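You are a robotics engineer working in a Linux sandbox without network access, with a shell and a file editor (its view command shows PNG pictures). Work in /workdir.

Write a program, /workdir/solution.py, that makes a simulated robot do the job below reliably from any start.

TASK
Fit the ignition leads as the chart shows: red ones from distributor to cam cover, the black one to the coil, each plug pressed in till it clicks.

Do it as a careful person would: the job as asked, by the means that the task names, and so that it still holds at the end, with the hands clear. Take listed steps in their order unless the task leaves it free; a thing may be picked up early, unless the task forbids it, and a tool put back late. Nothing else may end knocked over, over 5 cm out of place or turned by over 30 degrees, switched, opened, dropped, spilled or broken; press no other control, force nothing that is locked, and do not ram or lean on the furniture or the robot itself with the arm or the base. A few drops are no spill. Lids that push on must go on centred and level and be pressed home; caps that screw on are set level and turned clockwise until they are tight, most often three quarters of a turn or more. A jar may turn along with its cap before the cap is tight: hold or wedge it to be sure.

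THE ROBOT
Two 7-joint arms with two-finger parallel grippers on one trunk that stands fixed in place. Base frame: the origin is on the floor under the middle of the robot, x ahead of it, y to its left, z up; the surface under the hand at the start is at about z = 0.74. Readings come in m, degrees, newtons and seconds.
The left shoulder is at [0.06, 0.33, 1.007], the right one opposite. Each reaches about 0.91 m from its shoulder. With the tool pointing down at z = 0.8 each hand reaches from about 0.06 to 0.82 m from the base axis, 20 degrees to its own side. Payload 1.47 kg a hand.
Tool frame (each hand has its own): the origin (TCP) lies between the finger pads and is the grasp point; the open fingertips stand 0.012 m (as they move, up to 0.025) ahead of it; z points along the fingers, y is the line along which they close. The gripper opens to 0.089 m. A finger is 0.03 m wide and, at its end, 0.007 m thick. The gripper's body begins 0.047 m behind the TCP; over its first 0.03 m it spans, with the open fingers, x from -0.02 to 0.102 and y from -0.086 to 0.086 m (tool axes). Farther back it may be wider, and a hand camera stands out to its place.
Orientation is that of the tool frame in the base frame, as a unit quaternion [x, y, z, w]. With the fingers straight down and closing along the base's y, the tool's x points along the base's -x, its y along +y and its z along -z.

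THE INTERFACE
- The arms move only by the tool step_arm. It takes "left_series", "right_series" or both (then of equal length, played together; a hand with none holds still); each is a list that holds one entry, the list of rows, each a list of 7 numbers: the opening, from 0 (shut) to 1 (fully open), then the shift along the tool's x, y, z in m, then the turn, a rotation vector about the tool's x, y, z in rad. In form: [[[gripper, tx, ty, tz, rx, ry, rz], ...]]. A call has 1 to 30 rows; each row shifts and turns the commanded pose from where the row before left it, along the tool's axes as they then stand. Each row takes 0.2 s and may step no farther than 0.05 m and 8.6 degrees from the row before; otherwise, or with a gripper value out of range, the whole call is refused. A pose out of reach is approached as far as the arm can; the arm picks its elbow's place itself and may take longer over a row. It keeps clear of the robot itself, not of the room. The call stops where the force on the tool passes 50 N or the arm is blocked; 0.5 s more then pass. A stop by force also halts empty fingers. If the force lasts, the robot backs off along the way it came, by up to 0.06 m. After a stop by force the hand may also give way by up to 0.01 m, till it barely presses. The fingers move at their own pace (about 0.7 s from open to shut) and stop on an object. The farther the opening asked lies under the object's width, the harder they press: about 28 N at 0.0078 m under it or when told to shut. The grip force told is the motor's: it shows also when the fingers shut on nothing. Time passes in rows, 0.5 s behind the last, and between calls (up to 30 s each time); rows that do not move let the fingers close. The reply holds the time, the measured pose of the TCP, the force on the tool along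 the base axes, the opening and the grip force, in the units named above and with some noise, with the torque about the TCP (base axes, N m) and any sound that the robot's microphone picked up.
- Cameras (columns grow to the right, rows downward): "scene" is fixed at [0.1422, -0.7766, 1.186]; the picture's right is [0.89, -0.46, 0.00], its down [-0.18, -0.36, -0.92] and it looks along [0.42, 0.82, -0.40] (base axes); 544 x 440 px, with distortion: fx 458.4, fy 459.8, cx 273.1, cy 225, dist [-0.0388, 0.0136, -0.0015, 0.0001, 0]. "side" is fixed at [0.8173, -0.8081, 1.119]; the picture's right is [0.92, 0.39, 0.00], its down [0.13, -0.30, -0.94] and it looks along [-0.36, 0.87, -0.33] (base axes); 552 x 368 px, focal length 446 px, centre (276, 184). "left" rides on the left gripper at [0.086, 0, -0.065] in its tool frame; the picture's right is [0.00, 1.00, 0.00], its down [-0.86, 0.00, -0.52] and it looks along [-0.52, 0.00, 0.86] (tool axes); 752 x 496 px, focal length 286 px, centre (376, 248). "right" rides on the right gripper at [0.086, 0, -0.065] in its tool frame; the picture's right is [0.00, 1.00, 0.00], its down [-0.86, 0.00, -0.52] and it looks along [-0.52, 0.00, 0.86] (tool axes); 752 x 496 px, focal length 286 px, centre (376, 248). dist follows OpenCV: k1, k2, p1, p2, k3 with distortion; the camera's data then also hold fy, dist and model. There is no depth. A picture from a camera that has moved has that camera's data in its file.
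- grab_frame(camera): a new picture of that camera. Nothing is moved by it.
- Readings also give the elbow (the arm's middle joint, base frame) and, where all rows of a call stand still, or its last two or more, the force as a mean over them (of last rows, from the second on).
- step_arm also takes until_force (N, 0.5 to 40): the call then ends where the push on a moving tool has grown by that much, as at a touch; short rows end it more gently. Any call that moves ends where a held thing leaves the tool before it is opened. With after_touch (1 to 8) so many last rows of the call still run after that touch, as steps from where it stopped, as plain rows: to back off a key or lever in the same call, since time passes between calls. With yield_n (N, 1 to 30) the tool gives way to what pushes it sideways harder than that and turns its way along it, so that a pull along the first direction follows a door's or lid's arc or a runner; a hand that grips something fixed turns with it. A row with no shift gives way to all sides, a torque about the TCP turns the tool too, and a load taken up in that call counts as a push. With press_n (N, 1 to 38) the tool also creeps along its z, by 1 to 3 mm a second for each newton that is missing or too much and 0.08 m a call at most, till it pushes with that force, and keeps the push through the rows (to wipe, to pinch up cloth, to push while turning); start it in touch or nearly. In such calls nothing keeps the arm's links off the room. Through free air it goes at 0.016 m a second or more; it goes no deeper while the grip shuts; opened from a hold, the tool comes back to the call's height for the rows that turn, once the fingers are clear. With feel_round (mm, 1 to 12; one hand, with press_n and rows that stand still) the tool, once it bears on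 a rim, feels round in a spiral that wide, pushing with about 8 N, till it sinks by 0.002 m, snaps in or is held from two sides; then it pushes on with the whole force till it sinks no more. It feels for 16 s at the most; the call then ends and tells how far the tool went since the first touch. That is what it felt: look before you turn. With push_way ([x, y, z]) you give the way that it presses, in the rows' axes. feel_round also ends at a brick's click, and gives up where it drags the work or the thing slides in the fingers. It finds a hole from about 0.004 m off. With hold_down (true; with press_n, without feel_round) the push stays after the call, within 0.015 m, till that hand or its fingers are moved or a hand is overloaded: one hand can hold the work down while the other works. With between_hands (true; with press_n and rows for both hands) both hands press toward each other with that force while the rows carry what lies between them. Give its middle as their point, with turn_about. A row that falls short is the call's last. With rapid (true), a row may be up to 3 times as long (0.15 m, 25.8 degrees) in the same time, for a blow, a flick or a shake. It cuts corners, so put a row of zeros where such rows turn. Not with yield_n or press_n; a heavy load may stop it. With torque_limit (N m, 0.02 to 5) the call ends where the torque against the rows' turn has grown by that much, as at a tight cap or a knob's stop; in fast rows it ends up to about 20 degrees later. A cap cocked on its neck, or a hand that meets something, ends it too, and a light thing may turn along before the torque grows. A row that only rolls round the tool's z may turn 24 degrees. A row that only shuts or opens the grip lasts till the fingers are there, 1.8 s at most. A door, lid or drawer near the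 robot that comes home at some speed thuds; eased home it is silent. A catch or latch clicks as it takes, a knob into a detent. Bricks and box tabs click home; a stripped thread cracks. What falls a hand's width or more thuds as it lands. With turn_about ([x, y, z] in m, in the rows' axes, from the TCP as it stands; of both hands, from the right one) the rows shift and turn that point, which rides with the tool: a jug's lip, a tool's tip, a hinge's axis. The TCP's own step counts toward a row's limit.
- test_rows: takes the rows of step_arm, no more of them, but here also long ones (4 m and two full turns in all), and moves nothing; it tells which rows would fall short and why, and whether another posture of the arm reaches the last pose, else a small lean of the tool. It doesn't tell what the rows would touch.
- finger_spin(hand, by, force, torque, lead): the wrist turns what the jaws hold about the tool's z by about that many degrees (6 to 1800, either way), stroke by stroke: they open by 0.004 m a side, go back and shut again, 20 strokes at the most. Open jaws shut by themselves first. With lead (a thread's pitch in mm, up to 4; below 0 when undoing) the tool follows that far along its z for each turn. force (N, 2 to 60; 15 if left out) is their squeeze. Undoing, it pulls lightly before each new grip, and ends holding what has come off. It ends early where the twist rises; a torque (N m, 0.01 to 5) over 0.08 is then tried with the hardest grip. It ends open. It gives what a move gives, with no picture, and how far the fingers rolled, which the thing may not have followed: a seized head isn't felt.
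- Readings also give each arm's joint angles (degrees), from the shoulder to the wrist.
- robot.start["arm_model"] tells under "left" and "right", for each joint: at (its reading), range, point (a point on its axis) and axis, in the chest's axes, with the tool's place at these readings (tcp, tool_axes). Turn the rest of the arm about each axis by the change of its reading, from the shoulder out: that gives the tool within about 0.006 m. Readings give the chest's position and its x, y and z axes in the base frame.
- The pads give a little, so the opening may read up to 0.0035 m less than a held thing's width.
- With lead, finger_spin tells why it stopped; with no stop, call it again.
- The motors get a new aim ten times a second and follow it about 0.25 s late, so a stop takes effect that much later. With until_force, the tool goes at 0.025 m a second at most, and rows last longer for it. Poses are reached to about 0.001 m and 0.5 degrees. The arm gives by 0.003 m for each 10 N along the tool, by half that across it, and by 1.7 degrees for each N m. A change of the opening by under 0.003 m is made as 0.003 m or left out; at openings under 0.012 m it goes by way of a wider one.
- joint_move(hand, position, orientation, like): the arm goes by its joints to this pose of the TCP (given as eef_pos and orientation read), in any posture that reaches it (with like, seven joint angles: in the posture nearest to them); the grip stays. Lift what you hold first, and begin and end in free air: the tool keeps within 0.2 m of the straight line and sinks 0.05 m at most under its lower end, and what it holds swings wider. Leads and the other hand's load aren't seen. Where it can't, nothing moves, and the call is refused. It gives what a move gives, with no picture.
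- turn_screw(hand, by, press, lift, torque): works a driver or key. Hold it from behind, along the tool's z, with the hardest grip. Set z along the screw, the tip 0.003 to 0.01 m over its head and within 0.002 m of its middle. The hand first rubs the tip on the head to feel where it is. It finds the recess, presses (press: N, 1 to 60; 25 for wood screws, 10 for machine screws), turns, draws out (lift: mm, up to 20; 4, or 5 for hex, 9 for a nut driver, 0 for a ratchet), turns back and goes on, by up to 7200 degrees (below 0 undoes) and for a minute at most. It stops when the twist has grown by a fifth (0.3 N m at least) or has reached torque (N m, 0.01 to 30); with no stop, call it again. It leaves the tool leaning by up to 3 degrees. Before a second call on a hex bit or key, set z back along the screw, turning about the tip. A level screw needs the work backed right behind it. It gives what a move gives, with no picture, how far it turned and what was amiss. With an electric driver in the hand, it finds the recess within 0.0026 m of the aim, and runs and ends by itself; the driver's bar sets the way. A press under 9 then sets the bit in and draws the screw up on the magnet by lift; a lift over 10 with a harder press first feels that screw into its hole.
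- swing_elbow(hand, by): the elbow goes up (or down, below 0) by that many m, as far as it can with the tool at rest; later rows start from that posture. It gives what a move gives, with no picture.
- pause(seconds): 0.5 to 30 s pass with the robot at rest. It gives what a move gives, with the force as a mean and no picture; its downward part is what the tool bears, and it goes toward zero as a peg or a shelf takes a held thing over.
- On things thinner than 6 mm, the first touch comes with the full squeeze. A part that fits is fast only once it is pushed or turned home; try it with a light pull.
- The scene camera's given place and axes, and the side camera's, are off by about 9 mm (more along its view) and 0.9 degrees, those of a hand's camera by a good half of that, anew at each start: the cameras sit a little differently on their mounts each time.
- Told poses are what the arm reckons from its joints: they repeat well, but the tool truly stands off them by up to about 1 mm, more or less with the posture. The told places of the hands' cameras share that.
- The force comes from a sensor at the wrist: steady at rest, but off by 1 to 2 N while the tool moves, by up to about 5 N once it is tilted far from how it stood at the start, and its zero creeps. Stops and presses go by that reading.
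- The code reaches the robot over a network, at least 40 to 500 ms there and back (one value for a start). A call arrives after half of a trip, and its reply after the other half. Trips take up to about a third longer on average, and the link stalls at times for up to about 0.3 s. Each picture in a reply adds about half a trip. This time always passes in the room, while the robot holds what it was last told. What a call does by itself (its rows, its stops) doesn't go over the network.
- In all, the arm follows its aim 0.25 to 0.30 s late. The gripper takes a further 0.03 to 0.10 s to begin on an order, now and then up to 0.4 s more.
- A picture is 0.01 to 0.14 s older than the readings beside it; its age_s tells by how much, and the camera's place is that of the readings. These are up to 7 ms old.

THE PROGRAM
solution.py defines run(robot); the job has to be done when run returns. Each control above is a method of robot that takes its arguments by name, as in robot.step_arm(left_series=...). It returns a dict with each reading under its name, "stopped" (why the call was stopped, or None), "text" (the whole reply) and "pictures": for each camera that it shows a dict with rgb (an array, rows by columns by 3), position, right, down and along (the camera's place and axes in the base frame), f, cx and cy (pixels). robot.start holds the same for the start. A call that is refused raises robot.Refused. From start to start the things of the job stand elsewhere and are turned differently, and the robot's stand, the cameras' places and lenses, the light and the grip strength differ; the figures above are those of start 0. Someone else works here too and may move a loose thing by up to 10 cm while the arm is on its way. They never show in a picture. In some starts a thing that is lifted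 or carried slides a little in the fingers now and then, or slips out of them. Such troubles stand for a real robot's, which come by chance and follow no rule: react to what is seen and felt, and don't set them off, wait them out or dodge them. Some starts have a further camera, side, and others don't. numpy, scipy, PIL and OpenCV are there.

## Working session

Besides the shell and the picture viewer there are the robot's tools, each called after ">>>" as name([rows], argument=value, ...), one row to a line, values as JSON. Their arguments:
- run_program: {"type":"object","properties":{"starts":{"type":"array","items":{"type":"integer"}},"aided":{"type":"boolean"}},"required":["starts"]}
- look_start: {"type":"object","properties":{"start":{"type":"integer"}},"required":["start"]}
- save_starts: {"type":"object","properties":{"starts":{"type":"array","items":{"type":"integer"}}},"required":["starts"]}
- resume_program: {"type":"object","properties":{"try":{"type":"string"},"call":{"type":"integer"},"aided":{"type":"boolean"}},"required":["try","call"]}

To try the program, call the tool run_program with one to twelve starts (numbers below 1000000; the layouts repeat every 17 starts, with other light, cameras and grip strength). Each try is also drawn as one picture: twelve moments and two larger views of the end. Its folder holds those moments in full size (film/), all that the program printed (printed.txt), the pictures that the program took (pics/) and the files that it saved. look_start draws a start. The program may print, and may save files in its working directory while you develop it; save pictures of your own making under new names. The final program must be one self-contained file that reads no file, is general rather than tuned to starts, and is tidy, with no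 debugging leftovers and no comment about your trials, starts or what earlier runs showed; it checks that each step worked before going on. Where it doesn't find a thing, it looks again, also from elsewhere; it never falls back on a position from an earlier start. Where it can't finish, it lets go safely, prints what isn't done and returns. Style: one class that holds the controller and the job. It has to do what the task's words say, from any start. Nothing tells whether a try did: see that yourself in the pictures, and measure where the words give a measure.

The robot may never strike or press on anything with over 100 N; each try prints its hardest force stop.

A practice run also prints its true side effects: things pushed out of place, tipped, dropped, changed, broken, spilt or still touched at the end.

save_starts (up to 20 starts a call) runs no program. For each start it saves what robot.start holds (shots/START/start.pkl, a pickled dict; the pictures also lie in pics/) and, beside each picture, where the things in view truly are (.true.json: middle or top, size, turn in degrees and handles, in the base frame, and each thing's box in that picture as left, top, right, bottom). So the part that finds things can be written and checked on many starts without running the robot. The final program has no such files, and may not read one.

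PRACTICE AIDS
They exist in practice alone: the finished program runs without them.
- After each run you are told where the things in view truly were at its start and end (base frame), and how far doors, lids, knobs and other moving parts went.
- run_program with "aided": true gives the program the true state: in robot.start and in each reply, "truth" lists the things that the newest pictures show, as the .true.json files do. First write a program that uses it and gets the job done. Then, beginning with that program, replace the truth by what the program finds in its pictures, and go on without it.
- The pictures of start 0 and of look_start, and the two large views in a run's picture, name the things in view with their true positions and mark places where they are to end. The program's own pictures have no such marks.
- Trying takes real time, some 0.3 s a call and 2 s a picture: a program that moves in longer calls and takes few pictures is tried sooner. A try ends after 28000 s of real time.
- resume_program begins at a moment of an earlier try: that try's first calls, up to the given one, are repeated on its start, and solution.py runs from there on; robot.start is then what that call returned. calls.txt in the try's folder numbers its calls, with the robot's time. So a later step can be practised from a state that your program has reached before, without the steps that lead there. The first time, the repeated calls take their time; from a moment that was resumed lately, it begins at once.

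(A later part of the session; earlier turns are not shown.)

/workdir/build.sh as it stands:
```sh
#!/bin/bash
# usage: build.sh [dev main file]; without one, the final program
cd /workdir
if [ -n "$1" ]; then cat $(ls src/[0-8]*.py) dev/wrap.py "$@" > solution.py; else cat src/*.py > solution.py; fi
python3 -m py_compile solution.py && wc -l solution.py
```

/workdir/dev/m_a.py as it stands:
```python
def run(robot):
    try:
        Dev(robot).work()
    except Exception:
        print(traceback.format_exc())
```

```bash
cd /workdir && ./build.sh dev/m_a.py && cat src/30_sockets* src/35_survey* src/40_leads*
```

```text
1607 solution.py
    # ------------------------------------------------------------------ pictures, sockets and camera calibration

    def picture(self, hand):
        picture = self.robot.grab_frame(camera=hand)["pictures"][hand]
        return self.make_view(hand, picture, self.state[hand + "_opening"])

    def make_view(self, hand, picture, opening):
        told_axes = Rotation.from_matrix(np.column_stack([picture[k] for k in ("right", "down", "along")])).as_matrix()
        view = Record(hand=hand, rgb=picture["rgb"].astype(np.float32), f=picture["f"], opening=opening,
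                      centre=np.array([picture["cx"], picture["cy"]]) - 0.5, told=(np.array(picture["position"]), told_axes))
        return self.correct_view(view, self.camera_error[hand])

    @staticmethod
    def correct_view(view, error):
        place, axes = view.told
        view.place, view.axes = place + axes @ error[:3], axes @ turn(error[3:])
        return view

    @staticmethod
    def roundness(image, step):
        """Share of the contrast round each pixel of a top view that rings of a socket's size explain."""
        reach = int(0.0082 / step)
        y, x = np.mgrid[-reach:reach + 1, -reach:reach + 1] * step
        radius = np.hypot(x, y)
        inside = radius <= 0.0082
        knots = (0, 0.0032, 0.004, 0.0048, 0.0056, 0.0064)
        shapes = [np.ones_like(x), x, y] + [np.interp(radius, knots, ring) for ring in np.eye(6)[1:]]
        image = cv2.GaussianBlur(image.astype(float), (0, 0), 0.0007 / step)
        parts = []
        for column in np.linalg.qr(np.array([shape[inside] for shape in shapes]).T)[0].T:
            kernel = np.zeros_like(x)
            kernel[inside] = column
            parts.append((cv2.filter2D(image, -1, kernel) ** 2).sum(-1))
        total = cv2.filter2D((image ** 2).sum(-1), -1, inside.astype(float)) - sum(parts[:3])
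        return sum(parts[3:]) / (total + 20.0 * inside.sum())

    def round_marks(self, view, grid, step, least):
        """Places (n, 3) and scores of the socket-like marks on a level grid."""
        score = self.roundness(sample(view, view.rgb, grid), step)
        peaks = (score == ndimage.maximum_filter(score, int(0.008 / step) | 1)) & (score > least)
        peaks[[0, -1], :] = peaks[:, [0, -1]] = False
        places = []
        for i, j in np.argwhere(peaks):
            lines = score[i - 1:i + 2, j], score[i, j - 1:j + 2]
            fine = [(c - a) / (2 * max(2 * b - a - c, 1e-9)) for a, b, c in lines]
            places.append(grid[i, j] + step * np.r_[fine, 0])
        return np.array(places).reshape(-1, 3), score[peaks]

    def find_sockets(self, views):
        """Rough places of all ten sockets from the patterns that they form, or None."""
        grid = plane_grid((0.18, 0.66), (-0.45, 0.5), BENCH + SOCKET_HEIGHT, 0.001)
        marks = [(view, *self.round_marks(view, grid, 0.001, 0.6)) for view in views]
        best = {"towers": (3.3, None), "cover": (3.0, None), "coil": (0.7, None)}

        def consider(kind, score, found):
            if score > best[kind][0]:
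                best[kind] = score, found

        def match(places, scores, wanted, slack):
            gaps = np.linalg.norm(places[:, None] - wanted, axis=-1)
            hit, near = gaps.min(0) < slack, gaps.argmin(0)
            return (scores[near] * hit).sum(), np.where(hit[:, None], places[near], wanted)

        for view, places, scores in marks:
            for i, j in itertools.permutations(range(len(places)), 2):
                way = places[j] - places[i]
                length = np.linalg.norm(way)
                if abs(length - TOWER_CIRCLE) < 0.003:
                    ring = [np.zeros(3)] + [turn(-UP * k * np.pi / 2) @ way for k in range(4)]
                    consider("towers", *match(places, scores, places[i] + ring, 0.003))
                if abs(length - 3 * COVER_PITCH) < 0.014:
                    score, line = match(places, scores, places[i] + np.outer(range(4), way / 3), 0.003)
                    if all(self.has_dark_collar(view, place) for place in line):
                        consider("cover", score, line)
        towers, cover = best["towers"][1], best["cover"][1]
        if towers is None or cover is None:
            return None
        for view, places, scores in marks:
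            for place, score in zip(places, scores):
                if np.linalg.norm(place - towers[0]) > 0.08 and self.stands_on_blue(view, place):
                    consider("coil", score, place)
        if best["coil"][1] is None:
            return None
        if np.linalg.norm(cover[0] - towers[0]) < np.linalg.norm(cover[3] - towers[0]):
            cover = cover[::-1]
        found = {"C": towers[0], "coil": best["coil"][1]}
        found.update({f"S{k + 1}": place for k, place in enumerate(cover)})
        found.update({f"T{number}": place for number, place in zip(FIRING_ORDER, towers[1:])})
        return found

    @staticmethod
    def has_dark_collar(view, place):
        ring = heading(np.arange(0, 360, 20))
        collar, around = (np.median(sample(view, view.rgb, place + ring * r).mean(-1)) for r in (0.011, 0.026))
        return collar < 0.85 * around

    @staticmethod
    def stands_on_blue(view, place):
        """Whether a mark is the tip of the coil: grey itself, on a can that is far bluer than the bench."""
        def blueness(below, radius):
            rgb = sample(view, view.rgb, place - below * UP + heading(np.arange(0, 360, 15)) * radius) + 4
            return np.log(rgb[:, 2] / rgb[:, 0])

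        can, tip, wood = blueness(0.03, 0.019), blueness(0.0, 0.007), blueness(SOCKET_HEIGHT, 0.08)
        return np.percentile(can, 35) > np.median(wood) + 0.5 and np.median(can) > np.median(tip) + 0.15

    def sight_sockets(self, view, sockets, slack):
        """Pixels of the sockets that show clearly; each part's pattern may lie up to slack off its expected place."""
        seen, size = {}, np.array(view.rgb.shape[1::-1])
        for part in (("coil",), ("C", "T1", "T2", "T3", "T4"), ("S1", "S2", "S3", "S4")):
            wanted = np.array([sockets[name] for name in part])
            low, high = wanted.min(0) - slack - 0.009, wanted.max(0) + slack + 0.009
            grid = plane_grid((low[0], high[0]), (low[1], high[1]), wanted[:, 2].mean(), 0.0005)
            places, scores = self.round_marks(view, grid, 0.0005, 0.72)
            ways, pixels = view.place - places, project(view, places)
            good = (np.linalg.norm(ways, axis=1) < 0.42) & (ways[:, 2] > 0.45 * np.linalg.norm(ways, axis=1))
            good &= (pixels > 12).all(1) & (pixels < size - 12).all(1)
            if len(part) == 1:
                good &= np.array([self.stands_on_blue(view, place) for place in places], bool)
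            offsets, scores, pixels = places[good, None] - wanted, scores[good], pixels[good]
            best, sighted = 0.0, {}
            for i, j in np.argwhere(np.linalg.norm(offsets, axis=-1) < slack):
                gaps = np.linalg.norm(offsets - offsets[i, j], axis=-1)
                hit = gaps.min(0) < np.minimum(0.002 + 0.1 * np.linalg.norm(wanted - wanted[j], axis=1), slack)
                total = scores[gaps.argmin(0)] @ hit
                if total > best and hit.sum() >= len(part) // 2:
                    best, sighted = total, {name: pixels[k] for name, k, ok in zip(part, gaps.argmin(0), hit) if ok}
            seen.update(sighted)
        return seen

    def calibrate(self, hand, views):
        """Fit the hand camera's mounting error and the sockets' places, as that arm reckons them, to its views.

        Returns the places of the sockets that at least two views agree on.
        """
        names, sockets = list(self.sockets), dict(self.sockets)
        rough, error = np.array([self.sockets[name] for name in names]), np.zeros(6)
        for slack in (0.035, 0.012, 0.003):
            sights = [self.sight_sockets(self.correct_view(view, error), sockets, slack) for view in views]

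            def residuals(x):
                places, wobble = dict(zip(names, x[6:36].reshape(-1, 3))), x[36:].reshape(-1, 6)
                parts = [x[:3] / 0.005, x[3:6] / 0.01, (x[6:36].reshape(-1, 3) - rough).ravel() / 0.02,
                         (x[8:36:3] - BENCH - SOCKET_HEIGHT) / 0.001, (x[8:36:3] - x[8:36:3].mean()) / 0.0002,
                         wobble[:, :3].ravel() / 0.0004, wobble[:, 3:].ravel() / 0.001]
                for view, seen, extra in zip(views, sights, wobble):
                    self.correct_view(view, x[:6] + extra)
                    parts += [(project(view, places[name]) - pixel) / 0.3 for name, pixel in seen.items()]
                return np.concatenate(parts)

            start = np.r_[error, np.ravel([sockets[name] for name in names]), np.zeros(6 * len(views))]
            fit = least_squares(residuals, start, loss="soft_l1", f_scale=3, x_scale=0.001, max_nfev=40)
            error, sockets = fit.x[:6], dict(zip(names, fit.x[6:36].reshape(-1, 3)))
        for view in views:
            self.correct_view(view, error)
        self.camera_error[hand] = error
        return {name: sockets[name] for name in names if sum(name in seen for seen in sights) >= 2}

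    def banded_tower(self, views):
        """Name of the tower whose side shows the most yellow, or None."""
        yellow = {}
        for number in FIRING_ORDER:
            top, shares = self.sockets[f"T{number}"], []
            for view in views:
                way = view.place - top
                if np.linalg.norm(way) < 0.4 and unit(way)[2] < 0.9:
                    ring = heading(np.degrees(np.arctan2(way[1], way[0])) + np.arange(-50, 51, 10)) * 0.0097
                    wall = sample(view, view.rgb, top + ring[:, None] - np.outer(np.arange(0.002, 0.018, 0.001), UP)) + 6
                    shares.append(np.mean((wall[..., 1] > 1.7 * wall[..., 2]) & (wall[..., 1] > 0.65 * wall[..., 0])))
            yellow[f"T{number}"] = np.mean(shares) if shares else 0.0
        first, second = sorted(yellow, key=yellow.get, reverse=True)[:2]
        return first if yellow[first] > 0.05 + 2 * yellow[second] else None

    def survey(self):
        """Find the sockets, calibrate both hand cameras on them and number the towers."""
        views = [self.make_view(hand, self.state["pictures"][hand], self.opening[hand]) for hand in SIDE]
        for hand in SIDE:
            self.look_down(hand, 0.4, 0.32 if hand == "left" else -0.45, 0.38)
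        sockets = self.find_sockets(views)
        for off, x in itertools.product((0.0, 0.06), (0.4, 0.48)):
            if sockets is not None:
                break
            more = [self.look_down("left", x, 0.24 + off, 0.34), self.look_down("right", x, -0.12 - off, 0.34)]
            views += [view for view in more if view is not None]
            sockets = self.find_sockets(views)
        if sockets is None:
            raise RuntimeError("the sockets were not found")
        self.sockets = sockets
        for hand in SIDE:
            views += self.measure_sockets(hand, [view for view in views if view.hand == hand])
            self.rest(hand)
        self.number_towers(views)

    def measure_sockets(self, hand, earlier):
        """Look at the sockets that this hand is to fill from several sides, till all are measured; returns the views."""
        own = {name for name in self.sockets if (name[0] == "S") == (hand == "left")}
        middle = np.mean([self.sockets[name] for name in own], axis=0) - (0, 0.02 * (hand == "right"), 0)
        close, side = [], SIDE[hand]
        for ways in ([(-90 * side, 0.11, 0.19), (80 * side, 0.11, 0.19), (0, 0.13, 0.11), (0, 0.08, 0.19)],
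                     [(-45 * side, 0.12, 0.16), (45 * side, 0.12, 0.16), (0, 0.12, 0.24)]):
            more = [self.look(hand, middle + heading(angle) * out + UP * up, middle, -heading(angle))
                    for angle, out, up in ways]
            close += [view for view in more if view is not None]
            measured = self.calibrate(hand, close + earlier[:1]) if len(close) >= 3 else {}
            if own <= set(measured):
                self.sockets.update({name: measured[name] for name in own})
                return close
        raise RuntimeError("the sockets could not be measured")

    def number_towers(self, views):
        first = self.banded_tower(views)
        for angle in (-60, 60, -120, 0):
            if first is not None:
                break
            view = self.look("right", self.sockets["C"] + heading(angle) * 0.13 + UP * 0.12, self.sockets["C"], -heading(angle))
            first = self.banded_tower([view]) if view is not None else None
        if first is None:
            raise RuntimeError("the tower with the yellow band was not found")
        order = np.roll(FIRING_ORDER, -FIRING_ORDER.index(int(first[1])))
        self.sockets.update({f"T{new}": self.sockets[f"T{old}"] for new, old in zip(FIRING_ORDER, order)})

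    def rest(self, hand):
        """Put the hand out of the other's way, with its camera over its end of the lane."""
        spot = np.r_[self.sockets["C"][:2] + (0.11, 0.39 if hand == "left" else -0.3), BENCH]
        place, axes = look_pose(spot + (0.11, 0, 0.36), spot, heading(180))
        if np.linalg.norm(place - self.aim[hand][0]) > 0.01 and not self.travel(hand, place, axes):
            self.shift(hand, 0.06 * unit(place - self.aim[hand][0]), until_force=10)
            self.travel(hand, place, axes)
        if self.opening[hand] < FULL_OPENING:
            self.set_opening(hand, FULL_OPENING)

    # ------------------------------------------------------------------ seeing the leads

    def bench_grid(self, z, step):
        """Points over the part of the bench on which leads can lie."""
        row = self.sockets["C"][0]
        return plane_grid((row - 0.105, row + 0.48), (-1.25, self.sockets["S1"][1] + 0.19), z, step)

    def free_sight(self, view):
        """Mask of the pixels that show neither the hand's own fingers nor a fixture."""
        free = np.ones(view.rgb.shape[:2], np.uint8)
        tool = view.told[1] @ CAMERA_AXES.T
        origin, inner = view.told[0] - tool @ CAMERA_PLACE, view.opening / 2
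        tip = FINGER_TIP - 1.6 * view.opening ** 2 + 0.0015
        outlines = ([(inner - 0.0015, tip), (inner + 0.008, tip), (inner + 0.016, 0.008), (inner + 0.018, -0.016),
                     (inner - 0.0015, -0.016)],
                    [(inner, -0.01), (inner + 0.021, -0.01), (0.062 + 0.37 * view.opening, -0.046), (0.012, -0.046)])
        hulls = [origin + np.array([(x, side * y, z) for y, z in outline for x in (-0.016, 0.016)]) @ tool.T
                 for outline in outlines for side in (-1, 1)]
        boxes, posts = self.fixtures()
        hulls += [middle + np.array(list(itertools.product((-1, 1), repeat=3))) * half for middle, half in boxes]
        for top, radius in posts:
            ring = top + heading(np.arange(0, 360, 20)) * (radius + 0.001)
            hulls.append(np.vstack([ring, ring - UP * (top[2] - BENCH)]))
        for hull in hulls:
            if ((hull - view.place) @ view.axes[:, 2] > 0.01).any():
                pixels = np.clip(project(view, hull), -20000, 20000).round().astype(np.int32)
                cv2.fillConvexPoly(free, cv2.convexHull(pixels), 0)
        return cv2.erode(free, np.ones((3, 3), np.uint8)).astype(np.float32)

    def tints(self, view):
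        """How much each pixel looks like red rubber, black rubber, brass or white card, judged against the bench's wood."""
        if not hasattr(view, "tints"):
            red, green, blue = cv2.GaussianBlur(view.rgb, (0, 0), 0.7).transpose(2, 0, 1) + 6
            redness, yellowness = (red - green) / (red + green), (green - blue) / (green + blue)
            free = self.free_sight(view)
            wood = sample(view, np.dstack([redness, yellowness, free]), self.bench_grid(BENCH, 0.008)).reshape(-1, 3)
            wood = wood[(wood[:, 2] > 0.99) & (wood[:, 1] > 0.04) & (wood[:, 0] < 0.2)]
            if len(wood) > 200:
                self.wood[view.hand] = np.median(wood[:, :2], axis=0)
            wood_red, wood_yellow = self.wood[view.hand]
            reach = int(np.clip(0.028 * view.f / (view.place[2] - BENCH), 21, 81)) | 1
            shade = red / cv2.morphologyEx(red, cv2.MORPH_CLOSE, np.ones((reach, reach), np.uint8))
            warmth = (redness + yellowness) / (wood_red + wood_yellow)
            tints = {"red": (redness - wood_red - 0.12) / 0.2,
                     "black": np.minimum((0.85 - shade) / 0.28, np.minimum((0.95 - warmth) / 0.45, (warmth + 1.3) / 0.4)),
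                     "brass": np.minimum((yellowness - wood_yellow - 0.03) / 0.12, (wood_red + 0.24 - redness) / 0.1),
                     "card": np.minimum((0.85 - warmth) / 0.35, (shade - 0.55) / 0.2)}
            view.tints = {name: np.clip(tint, 0, 1).astype(np.float32) for name, tint in tints.items()}
            view.free = free
        return view.tints

    def find_plugs(self, view, near=None):
        """The plugs that lie on the bench in a view, or within 0.15 m of a place, the clearest first."""
        tints, grid = self.tints(view), self.bench_grid(BENCH + BOOT_RADIUS, 0.002)
        parts = ([(t, r) for t in (-3, -8, -13, -18, -23) for r in (-5, 0, 5)] + [(-29, -3), (-29, 3), (-34, 0), (-42, 0)],
                 [(t, r) for t in (4, 7, 10) for r in (-2, 0, 2)],
                 [(t, r) for t in (3.5, 8) for r in (-6.5, 6.5)],
                 [(t, r) for t in (-4, -12, -20) for r in (-11.5, 11.5)] + [(-40, -9), (-40, 9)])
        axes = heading(np.arange(0, 360, 6))
        frames = np.stack([axes, np.cross(UP, axes)])
        offsets = [0.001 * np.einsum("pk,kad->apd", np.array(part) + (13, 0), frames) for part in parts]
        plugs = []
        for colour in ("red", "black"):
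            tint = tints[colour] * view.free
            thick = cv2.blur(sample(view, tint, grid), (5, 5)) > 0.72
            if near is not None:
                thick &= np.linalg.norm(grid - near, axis=-1) < 0.15
            middles = grid[thick]
            if not len(middles):
                continue
            boot, pin, front, flank = (sample(view, tint, middles[:, None, None] + offset).mean(-1) for offset in offsets)
            brass, shown = (sample(view, image, middles[:, None, None] + offsets[1]).mean(-1)
                            for image in (tints["brass"], view.free))
            scores = (boot - pin - 0.5 * front - 0.5 * flank + 0.5 * np.minimum(brass, 0.6)) * (shown > 0.9) * (brass > 0.15)
            while scores.max() > 0.88:
                i, j = np.unravel_index(scores.argmax(), scores.shape)
                plugs.append(Record(colour=colour, shoulder=middles[i] + 0.013 * axes[j], axis=axes[j], score=scores[i, j]))
                gaps = middles - middles[i]
                scores[np.hypot(gaps @ axes[j] / 0.03, gaps @ np.cross(UP, axes[j]) / 0.012) < 1] = 0
        return sorted(plugs, key=lambda plug: -plug.score)

    @staticmethod
    def plug_outline(view, rays, shoulder, axis):
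        """How far each ray passes outside the boot and outside the pin (in pixels), and where along the axis it passes."""
        offset, across = view.place - shoulder, np.cross(rays, axis)
        sin = np.maximum(np.linalg.norm(across, axis=1), 0.05)
        cos = rays @ axis
        beside = np.abs(across @ offset) / sin
        along = (offset @ axis - cos * (rays @ offset)) / sin ** 2

        def cylinder(radius, start, end):
            bulge = np.abs(cos) * np.sqrt(np.maximum(radius ** 2 - beside ** 2, 0))
            return np.maximum(beside - radius, np.maximum(start - along, along - end) * sin - bulge)

        radius = np.interp(-along, (BOOT_STRAIGHT, BOOT_LENGTH), (BOOT_RADIUS, BOOT_END_RADIUS))
        scale = view.f / abs(offset @ view.axes[:, 2])
        return cylinder(radius, -1.0, 0.0) * scale, cylinder(PIN_RADIUS, 0.0, PIN_LENGTH - 0.0005) * scale, along

    def fit_plug(self, views, plug):
        """The plug with its pose fitted to its outline in the views; with only one view it is taken to lie flat."""
        shoulder, axis = plug.shoulder, plug.axis
        leeway = (0.0001, 0.0001) if len(views) == 1 else (0.0007, 0.01)
        for margin in (7.0, 4.0) if len(views) == 1 else (12.0, 7.0, 4.0):
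            data = []
            for view in views:
                tints = self.tints(view)
                middle = project(view, shoulder - 0.01 * axis).round().astype(int)
                reach = int(0.035 * view.f / np.linalg.norm(view.place - shoulder)) + 10
                rows, columns = np.nonzero(view.free[max(middle[1] - reach, 0):max(middle[1] + reach, 0),
                                                     max(middle[0] - reach, 0):max(middle[0] + reach, 0)])
                rows, columns = rows + max(middle[1] - reach, 0), columns + max(middle[0] - reach, 0)
                slopes = (np.column_stack([columns, rows]) - view.centre) / view.f
                rays = unit(np.column_stack([slopes, np.ones(len(rows))])) @ view.axes.T
                boot, pin, along = self.plug_outline(view, rays, shoulder, axis)
                keep = (np.minimum(boot, pin) < margin) & (along > 0.003 - BOOT_LENGTH)
                data.append((view, rays[keep], tints[plug.colour][rows, columns][keep], tints["brass"][rows, columns][keep]))
            tilts = np.linalg.svd(axis[None])[2][1:]

            def pose(x, shoulder=shoulder, axis=axis, tilts=tilts):
                return shoulder + x[:3] * 0.001, unit(axis + x[3:] @ tilts * 0.03)

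            def residuals(x):
                at, way = pose(x)
                parts = [np.array([at[2] - BENCH - BOOT_RADIUS, way[2] * 0.03]) / leeway, x * 0.03]
                for view, rays, rubber, brass in data:
                    boot, pin = (1 / (1 + np.exp(np.clip(gap / (margin / 7), -30, 30)))
                                 for gap in self.plug_outline(view, rays, at, way)[:2])
                    if (view.place - at) @ way > 0:
                        boot = boot * (1 - pin)
                    else:
                        pin = pin * (1 - boot)
                    parts += [boot - rubber, 0.4 * (pin - brass)]
                return np.concatenate(parts)

            shoulder, axis = pose(least_squares(residuals, np.zeros(5), max_nfev=25).x)
        return Record(colour=plug.colour, shoulder=shoulder, axis=axis, views=views)

    def find_chart(self, views):
        """Place the chart by the straight front edge of its foot, where the wood ends and the card begins."""
        row, best = self.sockets["C"][0], (0.3, None)
        for angle in np.arange(-30, 31, 1.5):
            back, along = heading(angle), heading(angle + 90)
            grid = plane_grid((0.14, 0.5), (-0.5, 0.5), 0.0, 0.004)
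            grid = grid[..., :1] * back + grid[..., 1:2] * along + (row, 0, BENCH + 0.002)
            card = sum(sample(view, self.tints(view)["card"] * view.free, grid) for view in views)
            shown = sum(sample(view, view.free, grid) for view in views)
            card = cv2.blur(np.where(shown > 0.9, card / np.maximum(shown, 0.9), np.float32(0.0)), (1, 4))
            edge = np.where(shown[4:] > 0.9, np.minimum(card[4:] - card[:-4], card[4:] - 0.3), np.float32(0.15))
            edge = cv2.blur(edge, (int(CHART_WIDTH / 0.004), 1))
            i, j = np.unravel_index(edge.argmax(), edge.shape)
            if edge[i, j] > best[0]:
                best = edge[i, j], Record(middle=grid[i + 2, j], facing=-back)
        if best[1] is not None:
            self.chart = best[1]
```

```bash
cd /workdir && cat src/50_drag* src/60_insert*
```

```text
    # ------------------------------------------------------------------ gripping and dragging on the bench

    def neighbours(self, plug):
        """The spots (n, 3) round a plug, 1 mm apart, that other leads cover, at the height of cord, pin or boot."""
        level = unit(plug.axis * (1, 1, 0))
        along, across = np.mgrid[-60:46, -45:46] * 0.001
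        grid = np.r_[plug.shoulder[:2], BENCH + 0.007] + along[..., None] * level + across[..., None] * np.cross(UP, level)
        own = np.interp(along, (-0.06, -BOOT_LENGTH, -BOOT_STRAIGHT, 0.002, 0.003, PIN_LENGTH + 0.002, PIN_LENGTH + 0.003),
                        (0.009, 0.006, BOOT_RADIUS, BOOT_RADIUS, PIN_RADIUS, PIN_RADIUS, -0.003))
        heights = np.zeros_like(along)
        for view in plug.views:
            tints = self.tints(view)
            other = np.abs(across) > own + 0.0012 + 0.004 * np.linalg.norm(view.place - plug.shoulder)
            rubber = np.maximum(tints["red"], tints["black"])
            for tint, width, height in ((rubber, 3, 0.007), (tints["brass"], 3, 0.0115), (rubber, 11, 0.016)):
                covered = ((sample(view, tint * view.free, grid) > 0.6) & other).astype(np.uint8)
                disc = cv2.getStructuringElement(cv2.MORPH_ELLIPSE, (width, width))
                heights = np.maximum(heights, cv2.morphologyEx(covered, cv2.MORPH_OPEN, disc) * height)
        grid[..., 2] = BENCH + heights
        return grid[heights > 0]

    @staticmethod
    def crowding(spots, place, axes, opening):
        """Cost of a grip whose fingers would land on some of the spots or shut on them."""
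        columns = spots - np.outer((0, 0.004, 0.008), UP)[:, None]
        local = np.abs((columns - place) @ axes - (0, 0, FINGER_TIP - 0.03))
        area = np.sum((local < (FINGER_HALF_WIDTH + 0.001, opening / 2 + 0.0075, 0.0295)).all(-1).any(0))
        return 3 * (1 - np.exp(-area / 25)) + area / 200

    def regret(self, place, axes):
        """Cost of a grip for being near, or like, those that have failed."""
        gaps = [(np.linalg.norm(place - at), np.trace(axes.T @ tool) > 2.8) for at, tool in self.misses]
        return sum(0.5 * (gap < 0.04) + 2 * (gap < 0.006 and alike) for gap, alike in gaps)

    def plan_drag_grip(self, hand, plug, route=()):
        """The best grip for moving a lead by that plug, or None; one that also serves along the route is preferred."""
        grips, level, spots = [], unit(plug.axis * (1, 1, 0)), self.neighbours(plug)
        for behind, narrow, lift, slants, yaws, price in DRAG_GRIPS:
            rolls = (0,) if lift else (0, -10, 10, -20, 20, -30, 30)
            for slant, yaw, roll, flip in itertools.product(slants, yaws, rolls, (1, -1)):
                way = flip * turn(UP * np.radians(yaw)) @ level
                lean = turn(way * np.radians(roll))
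                axes, opening, across = lean @ grip_axes(way, UP, slant), narrow + 0.0004 * abs(yaw), np.cross(UP, way)
                place = plug.shoulder - behind * level - way * 0.009 * slant / 55
                place[2] = BENCH + lift - (self.hand_shape(opening)[:8, :3] @ axes[2]).min()
                place += across * (lean[:, 2] @ across) / lean[2, 2] * (place[2] - plug.shoulder[2])
                cost = price + abs(slant - 40) / 60 + (yaw / 30) ** 2 + abs(roll) / 12 + (flip < 0) * 0.8
                cost += self.crowding(spots, place, axes, opening) + self.regret(place, axes)
                grips.append(Record(place=place, axes=axes, away=lean[:, 2], opening=opening, lift=lift, cost=cost))
        best = None
        for grip in sorted(grips, key=lambda grip: grip.cost):
            if best is not None and grip.cost > best.cost:
                break
            joints = self.usable(hand, grip.place, grip.axes, grip.opening, 0.005)
            above = grip.place + 0.05 * grip.away, grip.axes
            if joints is None or self.usable(hand, *above, LOOK_OPENING, 0.004) is None or self.hands_gap(hand, *above) < 0.02:
                continue
            short = [self.usable(hand, *self.carried(grip, plug, *stop, DRAG_HEIGHT), grip.opening, -0.02) is None
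                     for stop in route]
            grip.cost += 3 * sum(short[:-1]) + (3 if hand == "left" else 0.8) * sum(short[-1:])
            grip.cost += 25 * self.arch_touch(hand, joints)
            if best is None or grip.cost < best.cost:
                best = grip
        return best

    @staticmethod
    def carried(grip, plug, shoulder, axis, lift=0.0):
        """Tool pose at which that grip has moved the plug over the bench to a new place and direction."""
        spin = turn(UP * np.radians(bearing(axis) - bearing(plug.axis)))
        place = np.r_[shoulder[:2], plug.shoulder[2] + lift] + spin @ (grip.place - plug.shoulder)
        return place, spin @ grip.axes

    def approach(self, hand, plug, plan):
        """Bring the open hand over a plug and look at it again from there. Returns plug and grip, or None."""
        grip = tried = plan(plug)
        for _ in range(3):
            if grip is None:
                break
            self.set_opening(hand, max(LOOK_OPENING, grip.opening))
            tried = grip
            if not self.travel(hand, grip.place + 0.05 * grip.away, grip.axes):
                break
            plug = self.find_again(self.picture(hand), plug)
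            grip = plug and plan(plug)
            if grip and np.linalg.norm(grip.place - tried.place) < 0.04 and np.trace(grip.axes.T @ tried.axes) > 2.4:
                return plug, grip
        if tried is not None:
            self.misses.append((tried.place, tried.axes))
        return None

    def find_again(self, view, plug):
        """The same plug in a closer view, or None."""
        alike = [other for other in self.find_plugs(view, plug.shoulder)
                 if other.colour == plug.colour and other.axis @ plug.axis > 0.5]
        if not alike:
            return None
        return self.fit_plug([view], min(alike, key=lambda other: np.linalg.norm(other.shoulder - plug.shoulder)))

    def shut_on(self, hand, grip):
        """Lower the fingers on both sides of a plug till they touch, and shut them. True if they hold it."""
        self.follow(hand, [(grip.place + 0.05 * grip.away, grip.axes)], step=0.02)
        self.opening[hand] = grip.opening
        self.settle(hand, grip.place + 0.018 * grip.away, grip.axes)
        self.shift(hand, -0.022 * grip.away, step=0.003, until_force=3.5)
        place = self.pose(hand)[0] + 0.0008 * UP
        if grip.lift:
            place[2] = max(place[2], grip.place[2])
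        if place[2] < grip.place[2] + 0.0045:
            self.follow(hand, [(place, grip.axes)])
            self.set_opening(hand, 0.0)
            if self.holding(hand):
                grip.place = self.pose(hand)[0]
                return True
        self.misses.append((grip.place, grip.axes))
        self.let_go(hand, grip.opening, grip.away)
        return False

    def let_go(self, hand, opening, away=UP):
        self.set_opening(hand, opening)
        self.shift(hand, 0.05 * away)

    def holding(self, hand):
        return self.state[hand + "_opening"] > 0.0025

    def take(self, hand, plug, route=()):
        """Grip a plug for moving its lead along a route of (place, direction). Returns plug and grip, or None."""
        found = self.approach(hand, plug, lambda seen: self.plan_drag_grip(hand, seen, route))
        return found if found is not None and self.shut_on(hand, found[1]) else None

    def drag(self, hand, plug, route, gently=False, watched=False):
        """Pull a lead by a plug along a route, just over the bench and as far as the arm can follow.

        Returns the plug as it was put down, or None if it got less than most of the way.
        """
        found = self.take(hand, plug, route)
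        if found is None:
            return None
        plug, grip = found
        shoulder, axis = grip.axes.T @ (plug.shoulder - grip.place), grip.axes.T @ plug.axis
        poses, steps, joints = [(grip.place + DRAG_HEIGHT * grip.away, grip.axes)], [], self.joints(hand)
        for pose in (self.carried(grip, plug, *stop, DRAG_HEIGHT) for stop in route):
            steps += self.between((steps or poses)[-1], pose, DRAG_STEP, 6)
        for place, axes in steps:
            place = self.pushed_clear(place, axes, grip.opening)
            joints = None if place is None else self.inverse(hand, place, axes, joints)
            if joints is None or self.arm_clearance(hand, joints) < 0:
                break
            poses.append((place, axes))
        if watched:
            self.pull_free(plug.colour, shoulder, poses)
        else:
            self.pull(hand, poses, gently)
        moved = np.linalg.norm(self.pose(hand)[0] - poses[0][0]) > 0.6 * np.linalg.norm(steps[-1][0] - poses[0][0]) - 0.005
        if not moved:
            self.misses.append((grip.place, grip.axes))
        self.shift(hand, (grip.place[2] + 0.003 - self.aim[hand][0][2]) * UP, step=0.006, until_force=4)
        place, axes = self.pose(hand)
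        self.let_go(hand, max(grip.opening + 0.004, 0.024))
        laid = np.r_[(place + axes @ shoulder)[:2], BENCH + BOOT_RADIUS]
        return Record(colour=plug.colour, shoulder=laid, axis=axes @ axis, views=[]) if moved else None

    def pull(self, hand, poses, gently=False):
        limit = {"until_force": 9} if gently or self.snagged else {}
        return self.follow(hand, poses, step=0.045, angle=8, **limit) and self.holding(hand)

    def pull_free(self, colour, shoulder, poses):
        """Pull the right hand's lead out of the heap in stages; the left hand takes back the leads that come along."""
        resting = [plug.shoulder for plug in self.left_plugs()]
        for first in range(0, len(poses), STEPS_PER_LOOK):
            if not self.pull("right", poses[first:first + STEPS_PER_LOOK]):
                break
            place, axes = self.pose("right")
            self.take_back(colour, place + axes @ shoulder, resting)

    def left_plugs(self):
        self.rest("left")
        return [plug for plug in self.plugs_in([self.picture("left")]) if self.points_left(plug)]

    def take_back(self, colour, held, resting):
        """Pull back the left plugs that have left their resting places, save that of the lead which the right hand holds."""
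        sure = True
        for _ in range(4):
            moved = [plug for plug in self.left_plugs() if all(np.linalg.norm(plug.shoulder - at) > 0.04 for at in resting)]
            own = self.mate(Record(colour=colour, shoulder=held), moved) if sure else None
            options = []
            for plug in moved:
                x, y = plug.shoulder[:2]
                back = min(y + STEPS_PER_LOOK * DRAG_STEP, self.sockets["C"][1] + LANE_GOAL[plug.colour] + 0.02)
                if plug is not own and back > y + 0.04:
                    place = np.array([max(x, self.sockets["C"][0] + 0.12), back, BENCH + BOOT_RADIUS])
                    options.append(("left", plug, [(place, heading(90))], -12 * y))
            choice = self.best_drag(options)
            if choice is None:
                break
            if self.drag(*choice, gently=True):
                resting.append(choice[2][0][0])
            elif own is not None and self.mate(Record(colour=colour, shoulder=held), [choice[1]]):
                resting.append(choice[1].shoulder)
                sure = False
        self.rest("left")

    def pushed_clear(self, place, axes, opening):
        """The place, shifted across the lane as little as keeps the hand clear of the room, or None."""
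        for aside in (0, 0.01, -0.01, 0.02, -0.02, 0.03, -0.03, 0.045, -0.045):
            if self.hand_clearance(place + (aside, 0, 0), axes, opening) > 0.007:
                return place + (aside, 0, 0)
        return None

    # ------------------------------------------------------------------ holding and fitting plugs

    def plan_fit_grip(self, hand, plug):
        """A slanted grip on the boot of a lying plug that leaves the pin and the boot's front free, or None.

        The black lead is too short for both hands to lean over it, so the hand for the coil stands more upright.
        """
        level = unit(plug.axis * (1, 1, 0))
        for lean in (28, 20) if (hand, plug.colour) == ("right", "black") else (57, 52, 47):
            slant = min(lean + dip(plug.axis), 57)
            axes = grip_axes(plug.axis, UP, slant)
            low, front = np.array([(-FINGER_HALF_WIDTH, 0, FINGER_TIP), (FINGER_HALF_WIDTH, 0, FINGER_TIP)]) @ axes.T
            place = np.r_[plug.shoulder[:2], BENCH - low[2]]
            place -= level * ((place + front - plug.shoulder) @ plug.axis + 0.0012) / (level @ plug.axis)
            if all(self.usable(hand, place + UP * up, axes, LOOK_OPENING, 0.006) is not None for up in (0, 0.05)):
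                return Record(place=place, axes=axes, away=UP, opening=0.03, lift=0.0, slant=slant)
        return None

    def measure_tilt(self, hand, plug):
        """The plug's pose from further views with the hand rolled about it: a springy cord can tip it onto its pin."""
        views, (place, axes) = list(plug.views), self.aim[hand]
        for side in (-1, 1):
            for roll in (24, 17, 11):
                spin = turn(plug.axis * side * np.radians(roll))
                pose = plug.shoulder + spin @ (place - plug.shoulder), spin @ axes
                if self.usable(hand, *pose, self.opening[hand], 0.006) is not None:
                    self.follow(hand, [pose])
                    views.append(self.picture(hand))
                    break
        self.follow(hand, [(place, axes)])
        return self.fit_plug(views, plug)

    def pick_up(self, hand, plug):
        """Grip a plug so that it can be fitted, and note how it sits in the hand. True if it is held."""
        found = self.approach(hand, plug, lambda seen: self.plan_fit_grip(hand, seen))
        if found is None:
            return False
        plug = self.measure_tilt(hand, found[0])
        grip = self.plan_fit_grip(hand, plug)
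        if grip is None or not self.shut_on(hand, grip):
            return False
        if abs(self.state[hand + "_opening"] - 2 * BOOT_RADIUS) > 0.0025:
            self.let_go(hand, grip.opening)
            return False
        self.held[hand] = Record(colour=plug.colour, slant=grip.slant, lay=(plug.shoulder, bearing(plug.axis), dip(plug.axis)),
                                 shoulder=grip.axes.T @ (plug.shoulder - grip.place) * (1, 0, 1))
        return True

    def holding_pose(self, hand, shoulder, way, pitch):
        """Tool pose that has the held plug's shoulder at a place and its pin pitched down from a heading (degrees)."""
        sin, cos = np.sin(np.radians(pitch)), np.cos(np.radians(pitch))
        axes = grip_axes(heading(way) * cos - UP * sin, heading(way) * sin + UP * cos, self.held[hand].slant)
        return shoulder - axes @ self.held[hand].shoulder, axes

    def move_plugs(self, stop):
        """Take the held plugs to a stop, which is (shoulder, heading, pitch) per hand. True if they got there."""
        poses = {hand: self.holding_pose(hand, *stop[hand]) for hand in stop if hand in self.held}
        return not poses or self.play([poses], step=0.025, angle=6)

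    def carry(self, stops):
        """Take the held plugs through stops, and keep these as the way back. True if no plug was lost."""
        for stop in stops:
            if not self.move_plugs(stop) or not all(self.holding(hand) for hand in self.held):
                return False
            self.trail.append(stop)
        return True

    def plan_carry(self, colour, ends):
        """Stops that stand both plugs up, so that the cord rises into an arch, and bring them over their sockets."""
        cord = LEAD_LENGTH[colour] - 2 * BOOT_LENGTH
        over = {hand: self.sockets[name] + (PIN_LENGTH + HOVER) * UP for hand, name in ends.items()}
        start = np.mean([self.held[hand].lay[0] for hand in ends], axis=0)
        end = np.mean(list(over.values()), axis=0) + (0.11, 0, 0)
        stops = []
        for share, height, turned, pitch in ((0.1, 0.05, 0.0, 45), (0.6, 0.11, 0.3, 62), (1.0, 0.15, 0.75, 75)):
            ways = {hand: 90 * SIDE[hand] * (1 - turned) + self.hand_way(hand, name) * turned for hand, name in ends.items()}
            bend = np.arccos(np.cos(np.radians(pitch)) * np.mean(np.abs(np.sin(np.radians(list(ways.values()))))))
            span = 0.96 * cord * np.sin(bend) / bend + 2 * BOOT_LENGTH * np.cos(bend)
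            middle = np.r_[(start + (end - start) * share)[:2], BENCH + height]
            stops.append({hand: (middle + (0, SIDE[hand] * span / 2, 0), ways[hand], pitch) for hand in ends})
        for behind, pitch in ((0.07, 82), (0.0, 90)):
            stops.append({hand: (over[hand] + (behind, 0, 0), self.hand_way(hand, name), pitch) for hand, name in ends.items()})
        return stops

    @staticmethod
    def hand_way(hand, name):
        """Heading from a socket to the hand that fills it: behind the row, and a little to the hand's own side."""
        return {"coil": -45, "C": 30}.get(name, 15 * SIDE[hand])

    def seat(self, hand, name):
        """Press the plug that hangs over the named socket home. True if it clicked."""
        view, socket, way = self.picture(hand), self.sockets[name], self.hand_way(hand, name)
        pixel = self.sight_sockets(view, self.sockets, 0.005).get(name)
        if pixel is not None:
            ray = view.axes @ np.r_[(pixel - view.centre) / view.f, 1]
            off = view.place + ray * (socket[2] - view.place[2]) / ray[2] - socket
            socket = socket + off - 0.6 * heading(way) * (off @ heading(way))
        return self.insert(hand, *self.holding_pose(hand, socket + PIN_LENGTH * UP, way, 90), way)

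    def withdraw(self, ends):
        """Let go of the fitted plugs and draw both hands back from under the arch."""
        self.opening.update({hand: 0.024 for hand in ends})
        self.play([{hand: self.aim[hand] for hand in ends}])
        self.held.clear()
        self.trail.clear()
        stops = [{hand: (self.aim[hand][0] + heading(self.hand_way(hand, name)) * out + UP * up, self.aim[hand][1])
                  for hand, name in ends.items()} for out, up in ((0.012, 0.012), (0.07, 0.03), (0.1, 0.05))]
        self.play(stops, step=0.02)

    def insert(self, hand, level, axes, way):
        """Try for the hole round the pose at which the pin's tip is at its rim. True once the plug has clicked home."""
        for probe in PROBES:
            ahead, aside = self.probe_bias[hand] + probe
            self.settle(hand, level + 0.001 * (ahead * heading(way) + aside * heading(way + 90) + 4 * UP), axes)
            self.follow(hand, [self.aim[hand]] * 3)
            if self.press_home(hand, level[2]):
                self.probe_bias[hand] += 0.4 * np.subtract(probe, PROBES[0])
                return True
            self.follow(hand, [(np.r_[self.pose(hand)[0][:2], level[2] + 0.006], axes)], step=0.006)
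            if not self.holding(hand):
                break
        return False

    def press_home(self, hand, level):
        """Press down in short steps, yielding to side loads, till the click and a firm seat; ends early on the rim."""
        clicks, idle = self.clicks, self.force(hand)
        self.shift(hand, -0.006 * UP, step=0.003)
        for _ in range(28):
            load, depth = self.force(hand) - idle, level - self.pose(hand)[0][2]
            if load[2] > (16 if self.clicks > clicks else 11 if depth < 0.0065 else 33) or depth > PIN_LENGTH + 0.007:
                break
            self.shift(hand, np.r_[np.clip(0.0002 * load[:2], -0.001, 0.001), -0.0015])
        self.follow(hand, [(self.pose(hand)[0] + 0.0005 * UP, self.aim[hand][1])])
        return self.clicks > clicks
```

```bash
cd /workdir && cat src/70_job* src/90_run*
```

```text
    # ------------------------------------------------------------------ sorting the leads on the bench

    def lane(self, y):
        """A place on the line behind the row along which a lead is laid out before it is fitted."""
        row = self.sockets["C"][0]
        return np.array([min(row + 0.18, max(row + 0.15, 0.6)) + self.lane_shift, y, BENCH + BOOT_RADIUS])

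    def plugs_in(self, views):
        """The loose plugs in the views, each once and as the nearest view shows it."""
        plugs = []
        for view in views:
            for plug in self.find_plugs(view):
                plug.views, plug.range = [view], np.linalg.norm(plug.shoulder - view.place)
                plugs.append(plug)
        single = []
        for plug in sorted(plugs, key=lambda plug: plug.range):
            if all(other.views[0] is plug.views[0] or np.linalg.norm(other.shoulder - plug.shoulder) > 0.015
                   for other in single):
                single.append(plug)
        return single

    def scan(self, thorough):
        """The loose plugs seen from the hands' rests, also past narrowed fingers, and if thorough from further places."""
        for hand in SIDE:
            self.rest(hand)
        views = [self.picture(hand) for hand in SIDE]
        self.find_chart(views)
        self.set_opening("right", 0.014)
        views.append(self.picture("right"))
        if thorough:
            row, middle = self.sockets["C"][:2]
            spots = (row + 0.03, -0.85), (row + 0.15, -0.55), (row + 0.15, middle - 0.05)
            views += [self.look_down("right", x, y, 0.34) for x, y in spots]
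        return self.plugs_in([view for view in views if view is not None])

    def best_drag(self, options):
        """The (hand, plug, route) that is easiest to do, of options (hand, plug, route, extra cost), or None."""
        grips = [self.plan_drag_grip(*option[:3]) for option in options]
        costs = [(grip.cost + option[3], option[:3]) for grip, option in zip(grips, options) if grip is not None]
        return min(costs, key=lambda cost: cost[0])[1] if costs else None

    def drag_best(self, options):
        choice = self.best_drag(options)
        return choice and self.drag(*choice)

    def park(self, options):
        """Do the easiest of these drags to the yard, the last part with a new grip if the first doesn't reach so far."""
        choice = self.best_drag(options)
        laid = choice and self.drag(*choice, watched=True)
        if laid and laid.shoulder[1] > choice[2][-1][0][1] + 0.06:
            self.drag("right", laid, [stop for stop in choice[2] if stop[0][1] < laid.shoulder[1] - 0.05], watched=True)
        return laid

    def yard_route(self, plug, others):
        """The way for a right plug that takes its lead out of the lane and lays it beside those in the yard.

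        Each red lead goes less deep and farther back than the last, so that its near plug stands out.
        The black one lies behind them all.
        """
        row, lane = self.sockets["C"][0], self.lane(0)[0]
        x, y = plug.shoulder[:2]
        gate = np.array([np.clip(x, row + 0.1, row + 0.2), min(y, self.sockets["coil"][1]) - 0.15, 0])
        if plug.colour == "black":
            end = np.array([lane + 0.09, YARD_DEPTHS[1] - LEAD_LENGTH["black"] - 0.01, 0])
            return [(np.r_[max(gate[0], lane + 0.06), gate[1:]], heading(-85)), (end, heading(-90))]
        waiting = [other.shoulder[1] for other in others
                   if other.colour == "red" and other.axis[1] > 0 and other.shoulder[1] < LANE_END + 0.05]
        step = max(YARD_PITCH * len(waiting), np.clip(max(waiting, default=-1.0) + YARD_PITCH, *YARD_DEPTHS) - YARD_DEPTHS[0])
        end = np.array([max(row - 0.07, 0.27) + step, min(YARD_DEPTHS[0] + step, YARD_DEPTHS[1]) - LEAD_LENGTH["red"], 0])
        bends = [(gate, heading(-90)), ((gate + 3 * end) / 4 - (0.02, 0, 0), heading(-85))] if gate[1] > end[1] + 0.1 else []
        return bends + [(end, heading(-80))]

    def lane_route(self, plug, y):
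        """The way for a left plug that pulls its lead along the lane, up to y."""
        entry = np.clip(plug.shoulder[1] + 0.08, self.sockets["coil"][1] - 0.1, y)
        return [(self.lane(entry), heading(85)), (self.lane(y), heading(90))]

    def return_route(self, plug):
        """A U-turn, after which the plug leads the other way."""
        side, (x, y) = np.sign(plug.axis[1]), plug.shoulder[:2]
        x = min(max(x, self.lane(0)[0] - 0.1), self.lane(0)[0] + 0.02)
        return [(np.array([x + out, y - side * back, 0]), heading(side * way))
                for out, back, way in ((0.02, 0.02, 20), (0.05, 0.14, -40), (0.04, 0.32, -60))]

    def parking_options(self, plugs, strays, keep):
        """Drags that take strays to the yard: the front ones first, the black one late, and the plug keep last of all."""
        def may_end_a_stray(plug):
            return any(stray is plug or stray.colour == plug.colour and stray.shoulder[1] > plug.shoulder[1] + 0.15
                       for stray in strays)

        return [("right", plug, self.yard_route(plug, plugs),
                 12 * plug.shoulder[0] + 1.5 * (plug.colour == "black") + 3 * (plug is keep))
                for plug in plugs if not self.points_left(plug) and may_end_a_stray(plug)
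                and plug.shoulder[1] > LANE_END - LEAD_LENGTH[plug.colour] - 0.01]

    def part(self, head, options):
        """Hold one lead by its left plug while another, which has hooked onto it, is pulled away. True if that moved."""
        choice = self.best_drag(options)
        found = choice and self.take("left", head)
        if not found:
            return False
        moved = self.drag(*choice, gently=True)
        self.let_go("left", max(found[1].opening + 0.004, 0.024), found[1].away)
        return moved

    def stir(self, plugs, awkward):
        """When the plain moves fail: take any of the awkward plugs to the yard, or turn its lead round. True if one moved."""
        options = [(hand, plug, self.return_route(plug), 1) for plug in awkward for hand in SIDE]
        options += [("right", plug, self.yard_route(plug, plugs), 0) for plug in awkward
                    if not self.points_left(plug) and plug.shoulder[1] > LANE_END - 0.2]
        return self.drag_best([(hand, plug, route, extra + 3 * (plug.shoulder[1] < LANE_END))
                               for hand, plug, route, extra in options])

    def lay_out(self, colour, afresh):
        """Get one lead of that colour to lie straight and alone in the lane, afresh even if it does; returns its left plug."""
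        goal, handover = self.sockets["C"][1] + np.array([LANE_GOAL[colour], 0.17])
        fetched, failures = False, 0
        for _ in range(45):
            plugs = self.scan(thorough=failures > 0)
            heads = [plug for plug in plugs if plug.colour == colour and self.points_left(plug)]
            head = max(heads, key=lambda plug: plug.shoulder[1], default=None)
            tail = head and self.mate(head, plugs)
            strays = [plug for plug in plugs if plug.shoulder[1] > LANE_END and plug is not head and plug is not tail]
            handed = head is not None and head.shoulder[1] > handover - 0.06
            if failures % 3 == 2:
                done = self.stir(plugs, strays or [plug for plug in plugs if plug.colour == colour])
            elif strays and not (fetched and handed) and failures < 6:
                done = self.park(self.parking_options(plugs, strays, None))
            elif not handed:
                fetched = done = self.drag_best([("right", plug, self.lane_route(plug, handover), -12 * plug.shoulder[:2].sum())
                                                 for plug in heads])
            elif tail is not None and head.shoulder[1] > goal + 0.04 and failures % 3 == 0:
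                done = self.draw_right(tail)
            elif abs(head.shoulder[1] - goal) > 0.04 or self.plan_fit_grip("left", head) is None:
                done = self.drag("left", head, self.lane_route(head, goal))
            elif strays and failures < 6:
                done = self.part(head, self.parking_options(plugs, strays, tail))
            elif tail is not None and (afresh or not self.within_reach(tail)):
                done, afresh = self.draw_right(tail), False
            elif tail is not None:
                self.rest("right")
                return head
            else:
                done = False
            failures = 0 if done else failures + 1
            if failures > 11:
                break
        raise RuntimeError(f"no {colour} lead could be laid out")

    def draw_right(self, tail):
        """Pull a lead by its right plug into the lane, a little past its place and off the wall. True if it moved."""
        y = self.sockets["C"][1] + LANE_GOAL[tail.colour] - LEAD_LENGTH[tail.colour] - 0.07
        return self.drag("right", tail, [(self.lane(y), heading(-90))])

    def within_reach(self, tail):
        """Whether the right hand can take that plug, also once lifting the lead's other end has drawn it to the left."""
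        drawn = Record(colour=tail.colour, shoulder=tail.shoulder + (0, 0.035, 0), axis=tail.axis)
        return all(self.plan_fit_grip("right", plug) for plug in (tail, drawn))

    @staticmethod
    def points_left(plug):
        return plug.axis[1] > 0.2

    @staticmethod
    def mate(end, plugs):
        """The plug at the other end of a lead that lies about straight, or None."""
        def slack(plug):
            return LEAD_LENGTH[end.colour] - np.linalg.norm(plug.shoulder - end.shoulder)

        others = [plug for plug in plugs if plug.colour == end.colour and -0.03 < slack(plug) < 0.06
                  and plug.axis @ (plug.shoulder - end.shoulder) > 0]
        return min(others, key=lambda plug: abs(slack(plug)), default=None)

    # ------------------------------------------------------------------ the job

    def take_both_ends(self, colour, afresh):
        """Grip the laid-out lead with the left hand, tilt that out of the way, and grip the other end with the right."""
        head = self.lay_out(colour, afresh)
        if not self.pick_up("left", head):
            return False
        head.shoulder, way, pitch = self.held["left"].lay
        if not self.carry([{"left": (head.shoulder + 0.02 * UP, way, pitch)}, {"left": (head.shoulder + 0.035 * UP, 90, 45)}]):
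            return False
        tail = self.mate(head, self.plugs_in([self.picture("right")]))
        if tail is None or not self.pick_up("right", tail):
            return False
        shoulder, way, pitch = self.held["right"].lay
        return self.carry([{**self.trail[-1], "right": (shoulder + (0, 0.008, 0.02), way, pitch)}])

    def fit_lead(self, colour, ends, afresh):
        """One try at a lead. True once both of its plugs have clicked home and the hands are away."""
        if not self.take_both_ends(colour, afresh):
            return False
        if not self.carry(self.plan_carry(colour, ends)):
            return False
        if not all(self.holding(hand) and self.seat(hand, name) for hand, name in ends.items()):
            return False
        self.withdraw(ends)
        self.fitted.append((colour, ends))
        self.misses.clear()
        self.snagged = False
        for hand in SIDE:
            self.rest(hand)
        return True

    def put_down(self):
        """Take what the hands hold back the way that it came, out of its socket if need be, and lay it in the lane."""
        for stop in reversed(self.trail):
            for hand in [hand for hand in self.held if not self.holding(hand)]:
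                del self.held[hand]
                self.snagged = True
                self.shift(hand, 0.05 * (UP + heading(45 * SIDE[hand])))
                self.rest(hand)
            if "right" in self.held and "right" not in stop:
                self.lay_down("right")
            self.move_plugs(stop)
        self.trail.clear()
        for hand in list(self.held):
            self.lay_down(hand)

    def lay_down(self, hand):
        shoulder, way, pitch = self.held[hand].lay
        self.move_plugs({hand: (shoulder + 0.003 * UP, way, pitch)})
        del self.held[hand]
        self.let_go(hand, 0.03)
        self.rest(hand)

    def fit_all(self):
        for colour, ends in LEADS[len(self.fitted):]:
            for attempt, self.lane_shift in enumerate(LANE_SHIFTS):
                if self.fit_lead(colour, ends, afresh=attempt > 0):
                    break
                self.put_down()
            else:
                raise RuntimeError(f"a {colour} lead would not go in")

    def empty_sockets(self):
        """Names of the sockets whose open hole shows from the hands' rests."""
        return {name for hand in SIDE for name in self.sight_sockets(self.picture(hand), self.sockets, 0.003)}

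    def work(self):
        """Do the job, or as much of it as can be done, end with the hands empty and clear, and tell how it stands."""
        try:
            self.survey()
            self.fit_all()
        except (RuntimeError, self.robot.Refused) as trouble:
            print("Stopped:", trouble)
            self.put_down()
            for hand in SIDE:
                if self.opening[hand] == 0:
                    self.let_go(hand, 0.03)
        empty = set()
        if self.sockets:
            for hand in SIDE:
                self.rest(hand)
            empty = self.empty_sockets()
        undone = [f"{colour} lead {' to '.join(ends.values())}" for colour, ends in LEADS
                  if (colour, ends) not in self.fitted or empty & set(ends.values())]
        print("Not fitted: " + ", ".join(undone) if undone else "All five leads are fitted.")


def run(robot):
    LeadFitter(robot).work()
```

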